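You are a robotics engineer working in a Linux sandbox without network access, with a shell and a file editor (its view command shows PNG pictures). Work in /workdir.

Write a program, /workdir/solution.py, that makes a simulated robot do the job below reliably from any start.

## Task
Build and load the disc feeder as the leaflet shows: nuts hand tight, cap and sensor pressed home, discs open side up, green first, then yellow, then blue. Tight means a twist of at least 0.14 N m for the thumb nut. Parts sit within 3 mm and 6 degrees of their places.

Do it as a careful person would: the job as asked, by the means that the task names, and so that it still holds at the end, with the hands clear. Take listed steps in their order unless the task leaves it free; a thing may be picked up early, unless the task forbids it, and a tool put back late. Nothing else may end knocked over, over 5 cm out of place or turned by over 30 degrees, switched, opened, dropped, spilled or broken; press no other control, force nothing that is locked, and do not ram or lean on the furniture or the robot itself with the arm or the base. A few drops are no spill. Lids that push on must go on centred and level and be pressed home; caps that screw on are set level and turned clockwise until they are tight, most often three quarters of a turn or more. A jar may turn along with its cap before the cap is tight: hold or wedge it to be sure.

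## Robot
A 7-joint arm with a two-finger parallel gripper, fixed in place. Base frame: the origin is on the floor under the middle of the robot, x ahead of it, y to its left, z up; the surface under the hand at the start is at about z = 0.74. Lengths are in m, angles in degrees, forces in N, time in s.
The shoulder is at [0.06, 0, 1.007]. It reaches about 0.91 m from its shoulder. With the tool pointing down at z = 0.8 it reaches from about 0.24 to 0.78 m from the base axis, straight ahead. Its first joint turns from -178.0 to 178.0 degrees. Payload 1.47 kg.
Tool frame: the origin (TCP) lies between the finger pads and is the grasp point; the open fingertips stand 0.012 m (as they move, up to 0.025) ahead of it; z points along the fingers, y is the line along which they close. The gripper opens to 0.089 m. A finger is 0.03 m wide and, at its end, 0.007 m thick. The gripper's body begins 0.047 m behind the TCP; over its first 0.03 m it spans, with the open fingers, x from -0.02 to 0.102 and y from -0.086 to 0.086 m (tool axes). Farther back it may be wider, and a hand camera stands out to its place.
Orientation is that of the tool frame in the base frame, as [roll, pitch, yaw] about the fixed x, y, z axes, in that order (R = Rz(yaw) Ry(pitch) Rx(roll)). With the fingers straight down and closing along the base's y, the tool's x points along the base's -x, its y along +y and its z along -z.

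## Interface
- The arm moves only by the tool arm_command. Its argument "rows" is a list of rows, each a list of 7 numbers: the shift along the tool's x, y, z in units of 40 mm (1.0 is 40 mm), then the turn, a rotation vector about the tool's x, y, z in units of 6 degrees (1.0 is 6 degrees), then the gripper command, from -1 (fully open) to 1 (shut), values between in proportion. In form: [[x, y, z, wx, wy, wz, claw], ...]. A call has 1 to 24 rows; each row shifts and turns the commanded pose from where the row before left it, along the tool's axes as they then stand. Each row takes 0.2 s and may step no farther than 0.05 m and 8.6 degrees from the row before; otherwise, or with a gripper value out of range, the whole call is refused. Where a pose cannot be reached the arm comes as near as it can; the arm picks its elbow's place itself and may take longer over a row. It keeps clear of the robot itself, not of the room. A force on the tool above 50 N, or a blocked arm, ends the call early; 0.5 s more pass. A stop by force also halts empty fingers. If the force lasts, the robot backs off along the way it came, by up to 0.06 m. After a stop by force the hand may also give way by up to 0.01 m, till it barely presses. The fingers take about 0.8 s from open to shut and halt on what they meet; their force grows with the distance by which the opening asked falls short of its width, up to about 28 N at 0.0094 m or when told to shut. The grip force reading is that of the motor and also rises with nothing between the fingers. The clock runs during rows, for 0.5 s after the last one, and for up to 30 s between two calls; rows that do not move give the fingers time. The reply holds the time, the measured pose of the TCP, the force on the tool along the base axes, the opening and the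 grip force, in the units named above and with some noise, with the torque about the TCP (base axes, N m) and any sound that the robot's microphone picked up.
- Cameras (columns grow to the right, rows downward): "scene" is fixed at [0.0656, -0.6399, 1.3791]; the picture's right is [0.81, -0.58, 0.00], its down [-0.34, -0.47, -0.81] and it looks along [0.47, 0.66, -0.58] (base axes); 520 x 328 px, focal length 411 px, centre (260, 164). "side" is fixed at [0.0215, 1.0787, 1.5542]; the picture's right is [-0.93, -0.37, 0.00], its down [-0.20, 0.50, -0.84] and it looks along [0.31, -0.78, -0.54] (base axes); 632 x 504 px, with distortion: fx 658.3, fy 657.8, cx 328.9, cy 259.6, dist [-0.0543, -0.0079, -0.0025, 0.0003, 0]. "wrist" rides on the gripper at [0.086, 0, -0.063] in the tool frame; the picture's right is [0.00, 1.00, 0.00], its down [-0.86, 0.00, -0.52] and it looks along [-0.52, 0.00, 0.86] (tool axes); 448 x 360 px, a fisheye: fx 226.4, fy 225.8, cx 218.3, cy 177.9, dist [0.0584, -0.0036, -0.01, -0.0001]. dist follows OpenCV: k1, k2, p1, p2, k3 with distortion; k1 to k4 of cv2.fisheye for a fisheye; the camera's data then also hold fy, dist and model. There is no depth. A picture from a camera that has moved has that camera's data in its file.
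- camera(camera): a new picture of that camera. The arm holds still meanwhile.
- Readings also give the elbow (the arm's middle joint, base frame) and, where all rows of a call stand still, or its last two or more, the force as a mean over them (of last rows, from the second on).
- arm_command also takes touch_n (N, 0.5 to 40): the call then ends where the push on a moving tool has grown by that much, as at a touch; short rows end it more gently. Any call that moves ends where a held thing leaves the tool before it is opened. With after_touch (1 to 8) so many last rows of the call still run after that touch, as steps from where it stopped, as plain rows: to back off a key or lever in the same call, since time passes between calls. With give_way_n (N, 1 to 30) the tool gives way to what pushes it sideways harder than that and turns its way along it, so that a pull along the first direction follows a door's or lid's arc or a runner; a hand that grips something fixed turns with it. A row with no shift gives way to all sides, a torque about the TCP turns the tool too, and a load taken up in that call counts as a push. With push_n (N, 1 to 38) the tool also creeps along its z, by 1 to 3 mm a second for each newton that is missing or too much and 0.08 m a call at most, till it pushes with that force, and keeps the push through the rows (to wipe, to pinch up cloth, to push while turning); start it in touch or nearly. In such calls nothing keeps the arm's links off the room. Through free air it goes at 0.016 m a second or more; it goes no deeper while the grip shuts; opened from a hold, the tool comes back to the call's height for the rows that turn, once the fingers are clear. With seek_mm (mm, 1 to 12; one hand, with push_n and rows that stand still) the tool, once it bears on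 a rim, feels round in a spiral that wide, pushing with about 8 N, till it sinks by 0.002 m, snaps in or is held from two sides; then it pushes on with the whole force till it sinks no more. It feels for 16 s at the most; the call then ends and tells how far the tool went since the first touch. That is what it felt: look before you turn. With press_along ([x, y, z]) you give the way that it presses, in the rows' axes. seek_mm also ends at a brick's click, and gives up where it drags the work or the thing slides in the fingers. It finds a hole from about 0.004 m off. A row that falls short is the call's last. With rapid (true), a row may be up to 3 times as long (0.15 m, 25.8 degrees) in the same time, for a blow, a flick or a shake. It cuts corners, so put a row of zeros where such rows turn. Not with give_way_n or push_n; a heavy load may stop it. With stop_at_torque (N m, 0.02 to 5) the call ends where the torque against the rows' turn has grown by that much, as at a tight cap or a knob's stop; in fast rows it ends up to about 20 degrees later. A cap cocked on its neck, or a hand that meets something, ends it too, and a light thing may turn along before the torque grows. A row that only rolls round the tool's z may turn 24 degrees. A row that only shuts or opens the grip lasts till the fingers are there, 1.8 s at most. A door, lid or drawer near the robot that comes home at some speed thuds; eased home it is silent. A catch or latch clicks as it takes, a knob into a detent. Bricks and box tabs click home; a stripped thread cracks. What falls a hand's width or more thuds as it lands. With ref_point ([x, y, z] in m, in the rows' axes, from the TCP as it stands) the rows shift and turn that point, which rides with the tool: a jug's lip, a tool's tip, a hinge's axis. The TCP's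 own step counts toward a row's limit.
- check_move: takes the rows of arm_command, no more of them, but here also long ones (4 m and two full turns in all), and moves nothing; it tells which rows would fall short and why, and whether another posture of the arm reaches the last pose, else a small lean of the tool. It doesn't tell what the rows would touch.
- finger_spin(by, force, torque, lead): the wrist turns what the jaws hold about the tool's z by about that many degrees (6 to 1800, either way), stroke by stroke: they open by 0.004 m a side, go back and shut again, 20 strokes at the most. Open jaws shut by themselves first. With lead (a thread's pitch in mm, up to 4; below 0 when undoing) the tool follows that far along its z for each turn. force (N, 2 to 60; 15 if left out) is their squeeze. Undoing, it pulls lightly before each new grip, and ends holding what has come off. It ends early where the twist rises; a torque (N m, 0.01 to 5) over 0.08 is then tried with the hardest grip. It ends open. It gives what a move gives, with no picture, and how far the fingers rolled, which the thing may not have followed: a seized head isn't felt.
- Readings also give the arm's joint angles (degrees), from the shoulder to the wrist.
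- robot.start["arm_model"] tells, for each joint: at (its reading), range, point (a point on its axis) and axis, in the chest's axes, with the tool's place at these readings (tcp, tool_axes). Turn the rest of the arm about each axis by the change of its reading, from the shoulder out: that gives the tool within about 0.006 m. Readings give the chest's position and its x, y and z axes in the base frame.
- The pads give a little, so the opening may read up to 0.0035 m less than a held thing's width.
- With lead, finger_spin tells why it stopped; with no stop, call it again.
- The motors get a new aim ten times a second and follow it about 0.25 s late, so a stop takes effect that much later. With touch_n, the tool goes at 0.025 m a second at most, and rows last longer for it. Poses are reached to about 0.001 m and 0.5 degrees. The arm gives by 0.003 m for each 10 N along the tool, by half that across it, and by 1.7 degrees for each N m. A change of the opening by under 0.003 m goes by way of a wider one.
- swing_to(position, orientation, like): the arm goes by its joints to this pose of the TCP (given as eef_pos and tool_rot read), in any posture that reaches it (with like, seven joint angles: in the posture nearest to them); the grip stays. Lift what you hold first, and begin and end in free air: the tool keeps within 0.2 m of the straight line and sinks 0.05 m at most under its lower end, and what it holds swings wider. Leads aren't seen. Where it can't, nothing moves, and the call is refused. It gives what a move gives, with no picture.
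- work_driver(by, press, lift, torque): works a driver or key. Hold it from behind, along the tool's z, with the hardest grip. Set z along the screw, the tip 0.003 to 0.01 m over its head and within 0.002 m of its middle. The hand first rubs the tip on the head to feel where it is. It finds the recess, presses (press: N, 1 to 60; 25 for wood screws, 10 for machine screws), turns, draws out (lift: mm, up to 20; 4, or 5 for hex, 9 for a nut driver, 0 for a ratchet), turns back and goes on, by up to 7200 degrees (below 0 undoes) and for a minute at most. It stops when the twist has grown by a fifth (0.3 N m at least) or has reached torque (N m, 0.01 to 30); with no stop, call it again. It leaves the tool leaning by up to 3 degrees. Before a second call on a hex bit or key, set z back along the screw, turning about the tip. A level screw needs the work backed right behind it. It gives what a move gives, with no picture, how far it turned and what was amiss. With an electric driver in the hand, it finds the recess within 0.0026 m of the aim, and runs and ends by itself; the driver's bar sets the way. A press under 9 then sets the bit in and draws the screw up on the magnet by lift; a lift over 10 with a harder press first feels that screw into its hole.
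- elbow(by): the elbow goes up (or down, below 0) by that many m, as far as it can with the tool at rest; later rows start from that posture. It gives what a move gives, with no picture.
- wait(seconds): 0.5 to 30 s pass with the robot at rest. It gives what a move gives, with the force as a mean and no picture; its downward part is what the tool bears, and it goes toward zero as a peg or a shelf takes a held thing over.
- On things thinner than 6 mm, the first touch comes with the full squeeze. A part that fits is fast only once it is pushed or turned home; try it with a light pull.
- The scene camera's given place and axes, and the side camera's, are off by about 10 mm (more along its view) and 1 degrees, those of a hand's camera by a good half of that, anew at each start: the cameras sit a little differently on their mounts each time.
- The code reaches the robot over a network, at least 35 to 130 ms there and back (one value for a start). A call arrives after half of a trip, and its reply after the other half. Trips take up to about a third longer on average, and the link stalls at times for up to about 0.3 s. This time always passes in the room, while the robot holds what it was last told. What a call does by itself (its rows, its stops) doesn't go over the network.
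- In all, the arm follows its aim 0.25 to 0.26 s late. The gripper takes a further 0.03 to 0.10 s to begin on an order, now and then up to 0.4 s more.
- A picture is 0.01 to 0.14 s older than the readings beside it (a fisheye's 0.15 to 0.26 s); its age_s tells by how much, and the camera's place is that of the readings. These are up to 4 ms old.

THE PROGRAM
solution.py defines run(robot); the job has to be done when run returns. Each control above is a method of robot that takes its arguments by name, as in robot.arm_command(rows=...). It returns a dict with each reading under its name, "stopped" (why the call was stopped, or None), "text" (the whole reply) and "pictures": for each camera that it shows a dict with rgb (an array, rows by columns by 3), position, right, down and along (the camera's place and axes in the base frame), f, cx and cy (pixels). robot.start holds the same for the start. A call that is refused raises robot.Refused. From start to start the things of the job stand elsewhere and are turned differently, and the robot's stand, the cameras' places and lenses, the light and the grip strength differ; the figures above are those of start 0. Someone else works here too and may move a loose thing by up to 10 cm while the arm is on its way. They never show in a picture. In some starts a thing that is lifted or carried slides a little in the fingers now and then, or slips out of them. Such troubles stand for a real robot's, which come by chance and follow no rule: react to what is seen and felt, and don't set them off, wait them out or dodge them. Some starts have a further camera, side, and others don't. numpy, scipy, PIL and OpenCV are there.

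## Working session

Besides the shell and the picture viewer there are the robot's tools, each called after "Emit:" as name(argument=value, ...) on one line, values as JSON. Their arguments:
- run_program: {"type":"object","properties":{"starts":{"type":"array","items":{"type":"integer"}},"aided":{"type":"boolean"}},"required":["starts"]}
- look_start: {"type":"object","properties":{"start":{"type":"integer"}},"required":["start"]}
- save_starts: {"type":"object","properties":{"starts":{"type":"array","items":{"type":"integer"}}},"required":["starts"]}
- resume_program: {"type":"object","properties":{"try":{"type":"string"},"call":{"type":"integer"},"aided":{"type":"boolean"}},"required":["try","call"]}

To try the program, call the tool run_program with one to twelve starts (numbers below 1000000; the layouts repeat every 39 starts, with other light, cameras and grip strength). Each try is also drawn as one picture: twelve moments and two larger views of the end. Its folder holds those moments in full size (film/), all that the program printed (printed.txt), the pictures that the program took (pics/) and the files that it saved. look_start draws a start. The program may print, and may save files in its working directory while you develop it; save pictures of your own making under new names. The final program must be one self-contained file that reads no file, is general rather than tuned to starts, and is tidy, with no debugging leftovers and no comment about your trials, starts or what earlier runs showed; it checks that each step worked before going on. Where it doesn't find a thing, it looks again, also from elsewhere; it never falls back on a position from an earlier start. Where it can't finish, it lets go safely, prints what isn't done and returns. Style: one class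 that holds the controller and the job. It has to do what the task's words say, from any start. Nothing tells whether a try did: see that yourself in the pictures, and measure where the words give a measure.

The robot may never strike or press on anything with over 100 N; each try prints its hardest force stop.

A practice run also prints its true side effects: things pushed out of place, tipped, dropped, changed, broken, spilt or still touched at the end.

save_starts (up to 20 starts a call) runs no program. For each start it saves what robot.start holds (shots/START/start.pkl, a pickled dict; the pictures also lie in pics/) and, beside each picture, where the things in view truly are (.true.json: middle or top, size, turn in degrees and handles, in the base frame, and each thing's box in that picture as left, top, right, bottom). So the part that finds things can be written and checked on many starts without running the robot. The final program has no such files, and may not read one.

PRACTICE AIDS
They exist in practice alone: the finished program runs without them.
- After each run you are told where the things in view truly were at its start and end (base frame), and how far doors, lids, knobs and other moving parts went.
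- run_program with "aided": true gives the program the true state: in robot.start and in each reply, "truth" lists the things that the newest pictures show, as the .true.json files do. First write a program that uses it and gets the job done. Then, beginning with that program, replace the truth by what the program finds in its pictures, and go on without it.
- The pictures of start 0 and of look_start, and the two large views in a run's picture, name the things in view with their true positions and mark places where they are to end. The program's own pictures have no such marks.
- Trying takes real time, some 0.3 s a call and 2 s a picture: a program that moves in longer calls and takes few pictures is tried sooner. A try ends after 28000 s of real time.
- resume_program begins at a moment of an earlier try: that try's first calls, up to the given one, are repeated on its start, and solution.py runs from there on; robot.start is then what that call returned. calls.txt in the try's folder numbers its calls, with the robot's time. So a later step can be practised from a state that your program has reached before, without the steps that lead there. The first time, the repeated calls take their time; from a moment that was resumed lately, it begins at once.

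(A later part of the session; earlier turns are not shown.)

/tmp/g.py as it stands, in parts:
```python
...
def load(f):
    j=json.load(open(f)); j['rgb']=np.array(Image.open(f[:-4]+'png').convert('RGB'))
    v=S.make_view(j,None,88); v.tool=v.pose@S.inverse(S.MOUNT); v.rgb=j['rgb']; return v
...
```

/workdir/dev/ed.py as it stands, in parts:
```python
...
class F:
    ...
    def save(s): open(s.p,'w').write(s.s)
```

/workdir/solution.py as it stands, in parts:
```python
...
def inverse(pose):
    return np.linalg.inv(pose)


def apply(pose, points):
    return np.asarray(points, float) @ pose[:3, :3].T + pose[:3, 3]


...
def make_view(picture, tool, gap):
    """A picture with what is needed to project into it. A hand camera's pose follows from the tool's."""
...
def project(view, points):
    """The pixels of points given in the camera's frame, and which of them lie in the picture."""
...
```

Emit:
run_program(starts=[336,341,344,348,350,354,357,363,368,374])

```text
start 336: the program ran to its end; ended at 957 s after 504 calls; force stops 0; side effects: none; picture: runs/042_start336/film.png
truly, at the start (base frame, m): pusher block middle [0.343, 0.111, 0.759], turned -106.0 degrees; air cylinder middle [0.276, 0.097, 0.757], turned -89.0 degrees; magazine bridge middle [0.506, -0.22, 0.752], turned -75.0 degrees; magazine tube middle [0.707, -0.29, 0.78], turned 138.0 degrees; test disc middle [0.66, 0.384, 0.752], turned 69.0 degrees; test disc middle [0.266, 0.234, 0.752], turned -125.0 degrees; test disc middle [0.434, 0.3, 0.756], turned -162.0 degrees; light sensor middle [0.407, -0.391, 0.757], turned -163.0 degrees; thumb nut middle [0.375, -0.089, 0.746], turned 114.0 degrees; thumb nut middle [0.565, -0.041, 0.746], turned 136.0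 degrees; pivot cap middle [0.684, 0.328, 0.748], turned -44.0 degrees; kitting tray middle [0.448, 0.3, 0.746], turned -90.0 degrees
truly, at the end (base frame, m): pusher block middle [0.473, 0.017, 0.773], turned -90.0 degrees; air cylinder middle [0.473, 0.092, 0.787], turned -90.0 degrees; magazine bridge middle [0.474, -0.042, 0.789], turned -90.0 degrees; magazine tube middle [0.474, -0.042, 0.827], turned 138.0 degrees; test disc middle [0.473, -0.043, 0.766], turned -52.0 degrees; test disc middle [0.473, -0.043, 0.79], turned 105.0 degrees; test disc middle [0.473, -0.042, 0.814], turned 61.0 degrees; light sensor middle [0.519, -0.11, 0.771], turned -90.0 degrees; thumb nut middle [0.522, -0.042, 0.803], turned 89.0 degrees; thumb nut middle [0.424, -0.042, 0.803], turned 119.0 degrees; pivot cap middle [0.473, 0.149, 0.794], turned -164.0 degrees; kitting tray middle [0.448, -0.27, 0.746], turned -90.0 degrees; leaflet middle [0.784, -0.003, 0.873], turned -85.0 degrees; kitting tray middle [0.448, 0.3, 0.746], turned -90.0 degrees
The feeder is built and loaded.

start 341: the program ran to its end; ended at 1073 s after 556 calls; force stops 0; side effects: none; picture: runs/042_start341/film.png
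truly, at the start (base frame, m): pusher block middle [0.117, 0.517, 0.763], turned 97.0 degrees; air cylinder middle [0.301, 0.715, 0.757], turned 133.0 degrees; magazine bridge middle [0.602, 0.192, 0.752], turned -43.0 degrees; magazine tube middle [0.281, 0.214, 0.78], turned -48.0 degrees; test disc middle [0.245, 0.542, 0.756], turned -102.0 degrees; test disc middle [0.405, 0.523, 0.752], turned 168.0 degrees; test disc middle [0.221, 0.279, 0.752], turned 148.0 degrees; light sensor middle [0.686, 0.164, 0.761], turned 41.0 degrees; thumb nut middle [0.579, -0.002, 0.75], turned -150.0 degrees; thumb nut middle [0.352, 0.205, 0.746], turned -38.0 degrees; pivot cap middle [0.208, 0.369, 0.748], turned -60.0 degrees; kitting tray middle [0.175, 0.529, 0.746], turned -45.0 degrees; linen tray middle [-0.026, 0.688, 0.755], turned -45.0 degrees; leaflet middle [0.598, 0.536, 0.873], turned -43.0 degrees
truly, at the end (base frame, m): pusher block middle [0.394, 0.347, 0.773], turned -45.0 degrees; air cylinder middle [0.34, 0.401, 0.787], turned -45.0 degrees; magazine bridge middle [0.435, 0.305, 0.789], turned -45.0 degrees; magazine tube middle [0.435, 0.305, 0.827], turned -49.0 degrees; test disc middle [0.436, 0.304, 0.766], turned 146.0 degrees; test disc middle [0.435, 0.305, 0.79], turned -51.0 degrees; test disc middle [0.435, 0.304, 0.814], turned 42.0 degrees; light sensor middle [0.515, 0.289, 0.771], turned -45.0 degrees; thumb nut middle [0.4, 0.27, 0.803], turned -77.0 degrees; thumb nut middle [0.47, 0.339, 0.803], turned -43.0 degrees; pivot cap middle [0.3, 0.44, 0.794], turned -179.0 degrees; kitting tray middle [0.601, 0.129, 0.746], turned -46.0 degrees; leaflet middle [0.598, 0.536, 0.873], turned -43.0 degrees; kitting tray middle [0.175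, 0.529, 0.746], turned -45.0 degrees
The feeder is built and loaded.

start 344: the program ran to its end; ended at 1421 s after 701 calls; force stops 0; side effects: none; picture: runs/042_start344/film.png
truly, at the start (base frame, m): pusher block middle [0.442, 0.684, 0.759], turned -179.0 degrees; air cylinder middle [0.195, 0.492, 0.761], turned 40.0 degrees; magazine bridge middle [0.65, 0.097, 0.752], turned 133.0 degrees; magazine tube middle [0.778, 0.214, 0.78], turned 117.0 degrees; test disc middle [0.307, 0.298, 0.752], turned -140.0 degrees; test disc middle [0.419, 0.446, 0.752], turned 10.0 degrees; test disc middle [0.333, 0.179, 0.752], turned 156.0 degrees; light sensor middle [0.618, -0.065, 0.761], turned 31.0 degrees; thumb nut middle [0.511, 0.359, 0.746], turned -175.0 degrees; thumb nut middle [0.675, 0.212, 0.746], turned 40.0 degrees; pivot cap middle [0.467, 0.124, 0.748], turned 152.0 degrees; kitting tray middle [0.634, 0.033, 0.746], turned -49.0 degrees; leaflet middle [0.638, 0.48, 0.873], turned -54.0 degrees; kitting tray middle [0.21, 0.462, 0.746], turned -45.0 degrees
truly, at the end (base frame, m): pusher block middle [0.464, 0.276, 0.773], turned -45.0 degrees; air cylinder middle [0.411, 0.33, 0.787], turned -45.0 degrees; magazine bridge middle [0.506, 0.234, 0.789], turned 135.0 degrees; magazine tube middle [0.506, 0.234, 0.827], turned 131.0 degrees; test disc middle [0.506, 0.235, 0.766], turned 129.0 degrees; test disc middle [0.505, 0.234, 0.79], turned -74.0 degrees; test disc middle [0.506, 0.235, 0.814], turned 77.0 degrees; light sensor middle [0.586, 0.218, 0.771], turned -45.0 degrees; thumb nut middle [0.471, 0.199, 0.803], turned 145.0 degrees; thumb nut middle [0.54, 0.269, 0.803], turned 133.0 degrees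; pivot cap middle [0.371, 0.369, 0.794], turned 92.0 degrees; kitting tray middle [0.634, 0.033, 0.746], turned -49.0 degrees; leaflet middle [0.638, 0.48, 0.873], turned -54.0 degrees; kitting tray middle [0.21, 0.462, 0.746], turned -45.0 degrees
Trying again: the cylinder is not where it was.
Trying again: the hand had no room to grip the second nut.
The feeder is built and loaded.

start 348: the program ran to its end; ended at 1142 s after 555 calls; force stops 0; side effects: none; picture: runs/042_start348/film.png
truly, at the start (base frame, m): pusher block middle [0.354, 0.239, 0.763], turned -86.0 degrees; air cylinder middle [0.272, 0.241, 0.757], turned 88.0 degrees; magazine bridge middle [0.54, -0.343, 0.752], turned -87.0 degrees; magazine tube middle [0.307, -0.313, 0.78], turned 71.0 degrees; test disc middle [0.342, -0.009, 0.752], turned 27.0 degrees; test disc middle [0.577, 0.053, 0.752], turned -19.0 degrees; test disc middle [0.525, 0.142, 0.756], turned 19.0 degrees; light sensor middle [0.382, -0.232, 0.757], turned 99.0 degrees; thumb nut middle [0.358, -0.081, 0.746], turned 68.0 degrees; thumb nut middle [0.323, -0.19, 0.746], turned -155.0 degrees; pivot cap middle [0.537, 0.285, 0.751], turned 100.0 degrees; kitting tray middle [0.448, 0.2, 0.746], turned -90.0 degrees; leaflet middle [0.738, 0.006, 0.873], turned -97.0 degrees
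truly, at the end (base frame, m): pusher block middle [0.473, -0.083, 0.773], turned -90.0 degrees; air cylinder middle [0.474, -0.007, 0.787], turned -90.0 degrees; magazine bridge middle [0.474, -0.142, 0.789], turned -90.0 degrees; magazine tube middle [0.474, -0.142, 0.827], turned 102.0 degrees; test disc middle [0.473, -0.142, 0.766], turned -41.0 degrees; test disc middle [0.474, -0.142, 0.79], turned -144.0 degrees; test disc middle [0.473, -0.143, 0.814], turned -83.0 degrees; light sensor middle [0.519, -0.21, 0.771], turned -90.0 degrees; thumb nut middle [0.424, -0.142, 0.803], turned 50.0 degrees; thumb nut middle [0.522, -0.142, 0.803], turned -153.0 degrees; pivot cap middle [0.473, 0.049, 0.794], turned -80.0 degrees; kitting tray middle [0.495, -0.388, 0.746], turned -90.0 degrees; leaflet middle [0.738, 0.006, 0.873], turned -97.0 degrees; kitting tray middle [0.448, 0.2, 0.746], turned -90.0 degrees
The feeder is built and loaded.

start 350: the program ran to its end; ended at 1125 s after 625 calls; force stops 0; side effects: none; picture: runs/042_start350/film.png
truly, at the start (base frame, m): pusher block middle [0.274, 0.316, 0.759], turned 179.0 degrees; air cylinder middle [0.341, 0.712, 0.757], turned -61.0 degrees; magazine bridge middle [0.597, 0.172, 0.752], turned 129.0 degrees; magazine tube middle [0.594, 0.039, 0.784], turned -117.0 degrees; test disc middle [0.509, 0.472, 0.752], turned -17.0 degrees; test disc middle [0.261, 0.552, 0.756], turned 70.0 degrees; test disc middle [0.436, 0.556, 0.752], turned 34.0 degrees; light sensor middle [0.651, 0.132, 0.761], turned 152.0 degrees; thumb nut middle [0.662, 0.245, 0.75], turned 35.0 degrees; thumb nut middle [0.416, 0.208, 0.746], turned -36.0 degrees; pivot cap middle [0.194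, 0.678, 0.751], turned -133.0 degrees; kitting tray middle [0.612, 0.145, 0.746], turned -48.0 degrees
truly, at the end (base frame, m): pusher block middle [0.428, 0.381, 0.773], turned -45.0 degrees; air cylinder middle [0.375, 0.435, 0.787], turned -45.0 degrees; magazine bridge middle [0.471, 0.34, 0.789], turned 135.0 degrees; magazine tube middle [0.471, 0.341, 0.827], turned -87.0 degrees; test disc middle [0.471, 0.339, 0.766], turned -168.0 degrees; test disc middle [0.471, 0.34, 0.79], turned -53.0 degrees; test disc middle [0.471, 0.34, 0.814], turned -73.0 degrees; light sensor middle [0.551, 0.325, 0.771], turned -45.0 degrees; thumb nut middle [0.436, 0.305, 0.803], turned 33.0 degrees; thumb nut middle [0.505, 0.375, 0.803], turned -40.0 degrees; pivot cap middle [0.335, 0.475, 0.796], turned -120.0 degrees; kitting tray middle [0.612, 0.145, 0.746], turned -48.0 degrees; leaflet middle [0.716, 0.495, 0.873], turned -42.0 degrees; kitting tray middle [0.185, 0.564, 0.746], turned -41.0 degrees
The feeder is built and loaded.

start 354: the program ran to its end; ended at 984 s after 490 calls; force stops 0; side effects: none; picture: runs/042_start354/film.png
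truly, at the start (base frame, m): pusher block middle [0.188, 0.443, 0.759], turned 46.0 degrees; air cylinder middle [0.189, 0.617, 0.761], turned -49.0 degrees; magazine bridge middle [0.639, 0.304, 0.752], turned -46.0 degrees; magazine tube middle [0.587, 0.156, 0.784], turned -129.0 degrees; test disc middle [0.499, 0.559, 0.752], turned -153.0 degrees; test disc middle [0.289, 0.647, 0.756], turned 37.0 degrees; test disc middle [0.102, 0.463, 0.752], turned -40.0 degrees; light sensor middle [0.393, 0.282, 0.757], turned 74.0 degrees; thumb nut middle [0.493, 0.1, 0.746], turned 179.0 degrees; thumb nut middle [0.573, 0.495, 0.746], turned -79.0 degrees; pivot cap middle [0.322, 0.33, 0.748], turned 76.0 degrees; kitting tray middle [0.635, 0.24, 0.746], turned -49.0 degrees
truly, at the end (base frame, m): pusher block middle [0.429, 0.452, 0.773], turned -44.0 degrees; air cylinder middle [0.376, 0.506, 0.787], turned -45.0 degrees; magazine bridge middle [0.47, 0.411, 0.789], turned -45.0 degrees; magazine tube middle [0.471, 0.411, 0.827], turned -100.0 degrees; test disc middle [0.471, 0.41, 0.766], turned -122.0 degrees; test disc middle [0.47, 0.412, 0.79], turned 102.0 degrees; test disc middle [0.469, 0.411, 0.814], turned 7.0 degrees; light sensor middle [0.551, 0.395, 0.771], turned -45.0 degrees; thumb nut middle [0.505, 0.445, 0.803], turned -156.0 degrees; thumb nut middle [0.436, 0.376, 0.803], turned -159.0 degrees; pivot cap middle [0.335, 0.546, 0.794], turned 166.0 degrees; kitting tray middle [0.635, 0.24, 0.746], turned -49.0 degrees; leaflet middle [0.618, 0.653, 0.873], turned -47.0 degrees; kitting tray middle [0.209, 0.634, 0.746], turned -46.0 degrees
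The feeder is built and loaded.

start 357: the program ran to its end; ended at 920 s after 475 calls; force stops 0; side effects: none; picture: runs/042_start357/film.png
truly, at the start (base frame, m): pusher block middle [0.284, 0.216, 0.759], turned -20.0 degrees; air cylinder middle [0.231, 0.488, 0.761], turned 61.0 degrees; magazine bridge middle [0.621, 0.074, 0.752], turned -39.0 degrees; magazine tube middle [0.654, 0.262, 0.78], turned 74.0 degrees; test disc middle [0.598, 0.313, 0.752], turned 136.0 degrees; test disc middle [0.373, 0.624, 0.752], turned -2.0 degrees; test disc middle [0.169, 0.302, 0.752], turned 155.0 degrees; light sensor middle [0.71, 0.201, 0.757], turned 127.0 degrees; thumb nut middle [0.402, 0.155, 0.746], turned -71.0 degrees; thumb nut middle [0.353, 0.119, 0.746], turned 16.0 degrees; pivot cap middle [0.293, 0.46, 0.751], turned 117.0 degrees; kitting tray middle [0.624, 0.011, 0.746], turned -42.0 degrees
truly, at the end (base frame, m): pusher block middle [0.465, 0.276, 0.773], turned -45.0 degrees; air cylinder middle [0.411, 0.33, 0.787], turned -44.0 degrees; magazine bridge middle [0.506, 0.234, 0.789], turned -45.0 degrees; magazine tube middle [0.506, 0.234, 0.827], turned 105.0 degrees; test disc middle [0.505, 0.234, 0.766], turned 94.0 degrees; test disc middle [0.506, 0.233, 0.79], turned -103.0 degrees; test disc middle [0.505, 0.233, 0.814], turned 58.0 degrees; light sensor middle [0.586, 0.218, 0.771], turned -45.0 degrees; thumb nut middle [0.54, 0.269, 0.803], turned -87.0 degrees; thumb nut middle [0.471, 0.199, 0.803], turned 14.0 degrees; pivot cap middle [0.371, 0.369, 0.794], turned -174.0 degrees; kitting tray middle [0.624, 0.011, 0.746], turned -42.0 degrees; kitting tray middle [0.246, 0.458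, 0.746], turned -45.0 degrees; leaflet middle [0.682, 0.491, 0.873], turned -52.0 degrees
The feeder is built and loaded.

start 363: the program ran to its end; ended at 1197 s after 655 calls; force stops 0; side effects: none; picture: runs/042_start363/film.png
truly, at the start (base frame, m): pusher block middle [0.338, 0.197, 0.759], turned 69.0 degrees; air cylinder middle [0.394, 0.433, 0.761], turned -114.0 degrees; magazine bridge middle [0.684, 0.083, 0.752], turned -42.0 degrees; magazine tube middle [0.583, -0.129, 0.78], turned 75.0 degrees; test disc middle [0.642, 0.265, 0.752], turned -104.0 degrees; test disc middle [0.282, 0.477, 0.756], turned -95.0 degrees; test disc middle [0.433, 0.593, 0.752], turned 6.0 degrees; light sensor middle [0.883, 0.148, 0.757], turned -102.0 degrees; thumb nut middle [0.438, 0.042, 0.746], turned -12.0 degrees; thumb nut middle [0.805, 0.158, 0.746], turned 29.0 degrees; pivot cap middle [0.403, 0.136, 0.748], turned 61.0 degrees; kitting tray middle [0.684, 0.02, 0.746], turned -45.0 degrees
truly, at the end (base frame, m): pusher block middle [0.5, 0.24, 0.773], turned -45.0 degrees; air cylinder middle [0.446, 0.294, 0.787], turned -45.0 degrees; magazine bridge middle [0.541, 0.199, 0.789], turned -45.0 degrees; magazine tube middle [0.542, 0.199, 0.827], turned 105.0 degrees; test disc middle [0.541, 0.198, 0.766], turned -175.0 degrees; test disc middle [0.541, 0.198, 0.79], turned 161.0 degrees; test disc middle [0.542, 0.198, 0.814], turned -114.0 degrees; light sensor middle [0.622, 0.183, 0.771], turned -45.0 degrees; thumb nut middle [0.506, 0.164, 0.803], turned -15.0 degrees; thumb nut middle [0.576, 0.233, 0.803], turned 28.0 degrees; pivot cap middle [0.406, 0.334, 0.794], turned -170.0 degrees; kitting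 tray middle [0.684, 0.02, 0.746], turned -45.0 degrees; kitting tray middle [0.283, 0.402, 0.746], turned -33.0 degrees; leaflet middle [0.691, 0.467, 0.873], turned -35.0 degrees
The feeder is built and loaded.

start 368: the program ran to its end; ended at 1239 s after 654 calls; force stops 0; side effects: none; picture: runs/042_start368/film.png
truly, at the start (base frame, m): pusher block middle [0.367, -0.235, 0.759], turned -144.0 degrees; air cylinder middle [0.631, -0.139, 0.761], turned -149.0 degrees; magazine bridge middle [0.226, -0.635, 0.752], turned 179.0 degrees; magazine tube middle [0.142, -0.565, 0.784], turned -139.0 degrees; test disc middle [0.808, -0.232, 0.752], turned 162.0 degrees; test disc middle [0.685, -0.22, 0.756], turned 30.0 degrees; test disc middle [0.779, -0.42, 0.752], turned 113.0 degrees; light sensor middle [0.473, -0.493, 0.757], turned 76.0 degrees; thumb nut middle [0.295, -0.511, 0.746], turned -47.0 degrees; thumb nut middle [0.431, -0.558, 0.746], turned -71.0 degrees; pivot cap middle [0.565, -0.083, 0.751], turned 162.0 degrees; kitting tray middle [0.2, -0.6, 0.746], turned -136.0 degrees
truly, at the end (base frame, m): pusher block middle [0.417, -0.393, 0.773], turned -135.0 degrees; air cylinder middle [0.471, -0.34, 0.787], turned -135.0 degrees; magazine bridge middle [0.376, -0.435, 0.789], turned -135.0 degrees; magazine tube middle [0.376, -0.435, 0.827], turned -109.0 degrees; test disc middle [0.376, -0.435, 0.766], turned 52.0 degrees; test disc middle [0.376, -0.435, 0.79], turned -90.0 degrees; test disc middle [0.377, -0.436, 0.814], turned 6.0 degrees; light sensor middle [0.36, -0.515, 0.771], turned -135.0 degrees; thumb nut middle [0.341, -0.4, 0.803], turned 10.0 degrees; thumb nut middle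 [0.41, -0.47, 0.803], turned -89.0 degrees; pivot cap middle [0.511, -0.3, 0.794], turned -139.0 degrees; kitting tray middle [0.2, -0.6, 0.746], turned -136.0 degrees; kitting tray middle [0.6, -0.175, 0.746], turned -135.0 degrees; leaflet middle [0.592, -0.661, 0.873], turned -128.0 degrees
Trying again: the tube is not where it was.
The feeder is built and loaded.

start 374: the program ran to its end; ended at 1208 s after 621 calls; force stops 0; side effects: none; picture: runs/042_start374/film.png
truly, at the start (base frame, m): pusher block middle [0.122, 0.633, 0.763], turned -45.0 degrees; air cylinder middle [0.198, 0.648, 0.761], turned -52.0 degrees; magazine bridge middle [0.599, 0.282, 0.752], turned -68.0 degrees; magazine tube middle [0.53, 0.536, 0.78], turned -73.0 degrees; test disc middle [0.458, 0.619, 0.752], turned 50.0 degrees; test disc middle [0.295, 0.69, 0.756], turned -58.0 degrees; test disc middle [0.252, 0.398, 0.752], turned 172.0 degrees; light sensor middle [0.411, 0.187, 0.757], turned -81.0 degrees; thumb nut middle [0.395, 0.273, 0.746], turned 169.0 degrees; thumb nut middle [0.431, 0.236, 0.746], turned 125.0 degrees; pivot cap middle [0.327, 0.401, 0.748], turned -156.0 degrees; kitting tray middle [0.614, 0.232, 0.746], turned -45.0 degrees
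truly, at the end (base frame, m): pusher block middle [0.428, 0.453, 0.773], turned -45.0 degrees; air cylinder middle [0.375, 0.506, 0.787], turned -45.0 degrees; magazine bridge middle [0.47, 0.411, 0.789], turned -45.0 degrees; magazine tube middle [0.471, 0.412, 0.827], turned -79.0 degrees; test disc middle [0.47, 0.41, 0.766], turned 131.0 degrees; test disc middle [0.47, 0.411, 0.79], turned 4.0 degrees; test disc middle [0.47, 0.411, 0.814], turned -114.0 degrees; light sensor middle [0.551, 0.395, 0.771], turned -45.0 degrees; thumb nut middle [0.505, 0.445, 0.803], turned 151.0 degrees; thumb nut middle [0.436, 0.376, 0.803], turned -178.0 degrees; pivot cap middle [0.335, 0.546, 0.794], turned -83.0 degrees; kitting tray middle [0.614, 0.232, 0.746], turned -45.0 degrees; leaflet middle [0.663, 0.667, 0.873], turned -35.0 degrees; kitting tray middle [0.218, 0.664, 0.746], turned -49.0 degrees
Trying again: the tube is not where it was.
The feeder is built and loaded.
```

```bash
cd /workdir; cmp solution.py dev/final_042.py && cmp solution.py runs/042_start374/solution.py && echo same; cat > /tmp/m.py <<'EOF'
import glob,json,os,sys
sys.path.insert(0,'/workdir')
import solution as S, numpy as np, cv2
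from PIL import Image
B={336:(473.4,-42),341:(435,305),344:(506,234),348:(473.5,-142),350:(470.5,340.5),354:(470.4,411),357:(506,234),363:(541.3,199),368:(376,-435),374:(470.4,411)}
rows=[]
for s,(x,y) in B.items():
    fs=sorted(glob.glob(f'runs/042_start{s}/pics/*_wrist.json'),key=lambda f:int(os.path.basename(f).split('_')[0])); t=[]
    for f in fs[-50:]:
        j=json.load(open(f)); p=np.array(j['position'])*1000
        if np.hypot(p[0]-x,p[1]-y)>8 or not 965<p[2]<1020: continue
        j['rgb']=np.array(Image.open(f[:-4]+'png').convert('RGB')); v=S.make_view(j,None,88)
        c=S.project(v,S.apply(S.inverse(v.pose),[(x,y,790)]))[0][0].astype(int)
        t.append(cv2.resize(j['rgb'][c[1]-45:c[1]+45,c[0]-45:c[0]+45],(130,130),interpolation=cv2.INTER_CUBIC))
    print(s,len(t))
    col=np.vstack(t[-3:]).copy(); cv2.putText(col,str(s),(2,14),0,0.5,(255,0,0),2); rows.append(col)
Image.fromarray(np.hstack(rows)).save('tmp/m042.png')
EOF
python3 /tmp/m.py; grep -n "#" solution.py | grep -i "run \|start [0-9]\|trial\|debug" | head; grep -n "open(\|note(" solution.py | head
```

```text
same
336 3
341 5
344 5
348 5
350 5
354 3
357 3
363 5
368 5
374 5
```

View /workdir/tmp/m042.png

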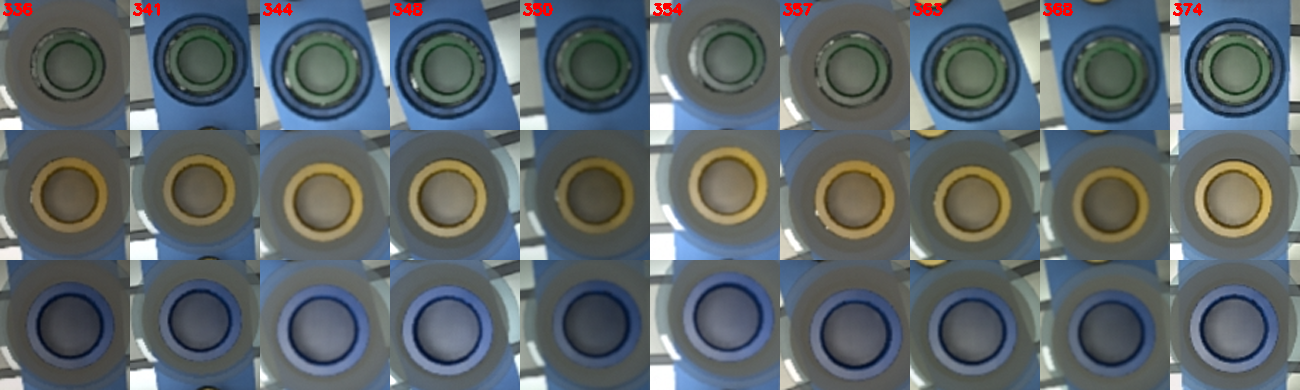

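View /workdir/runs/042_start350/film.png

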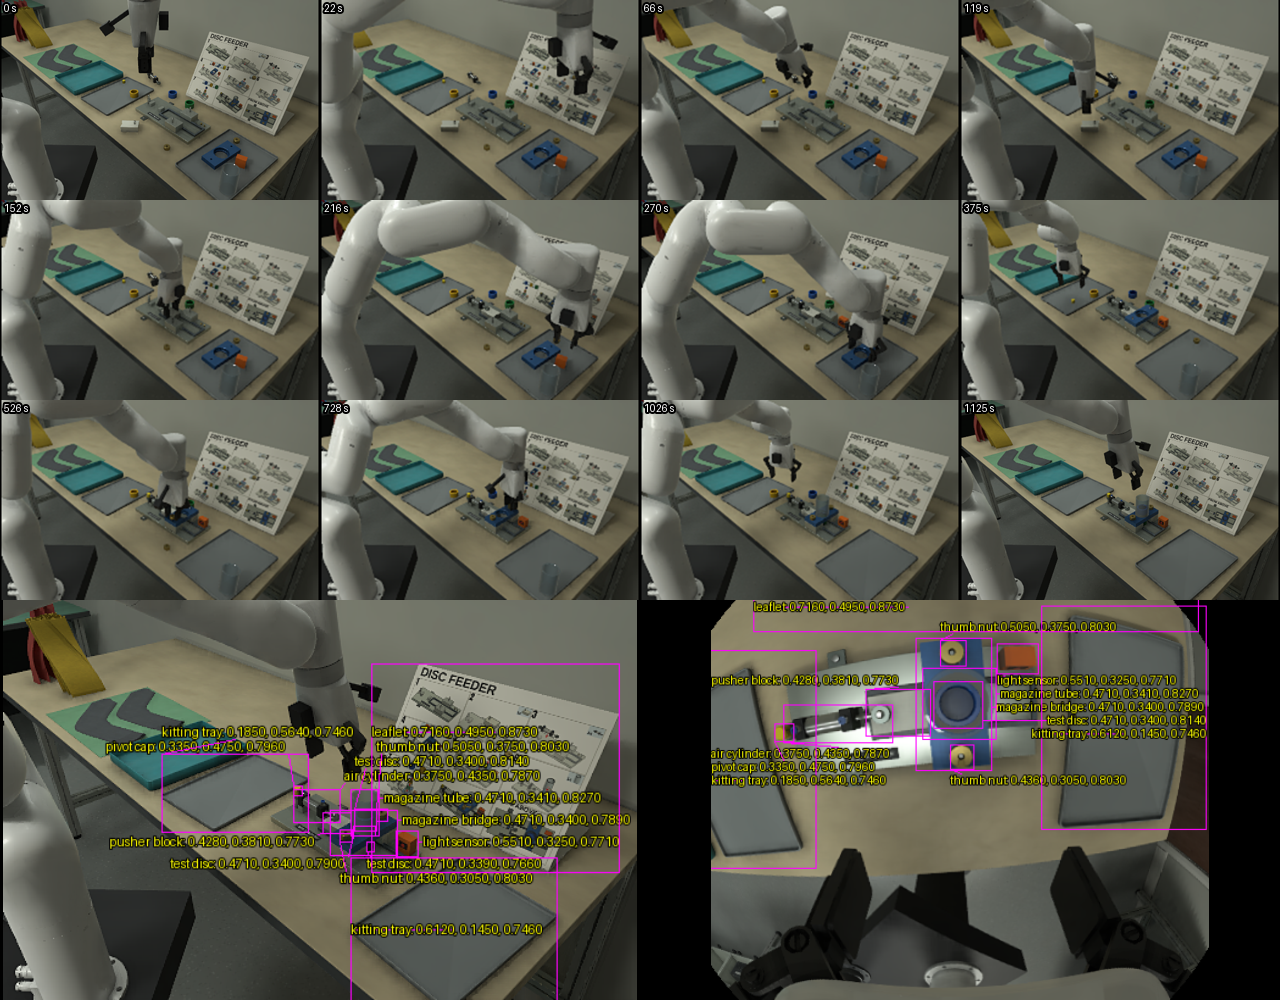

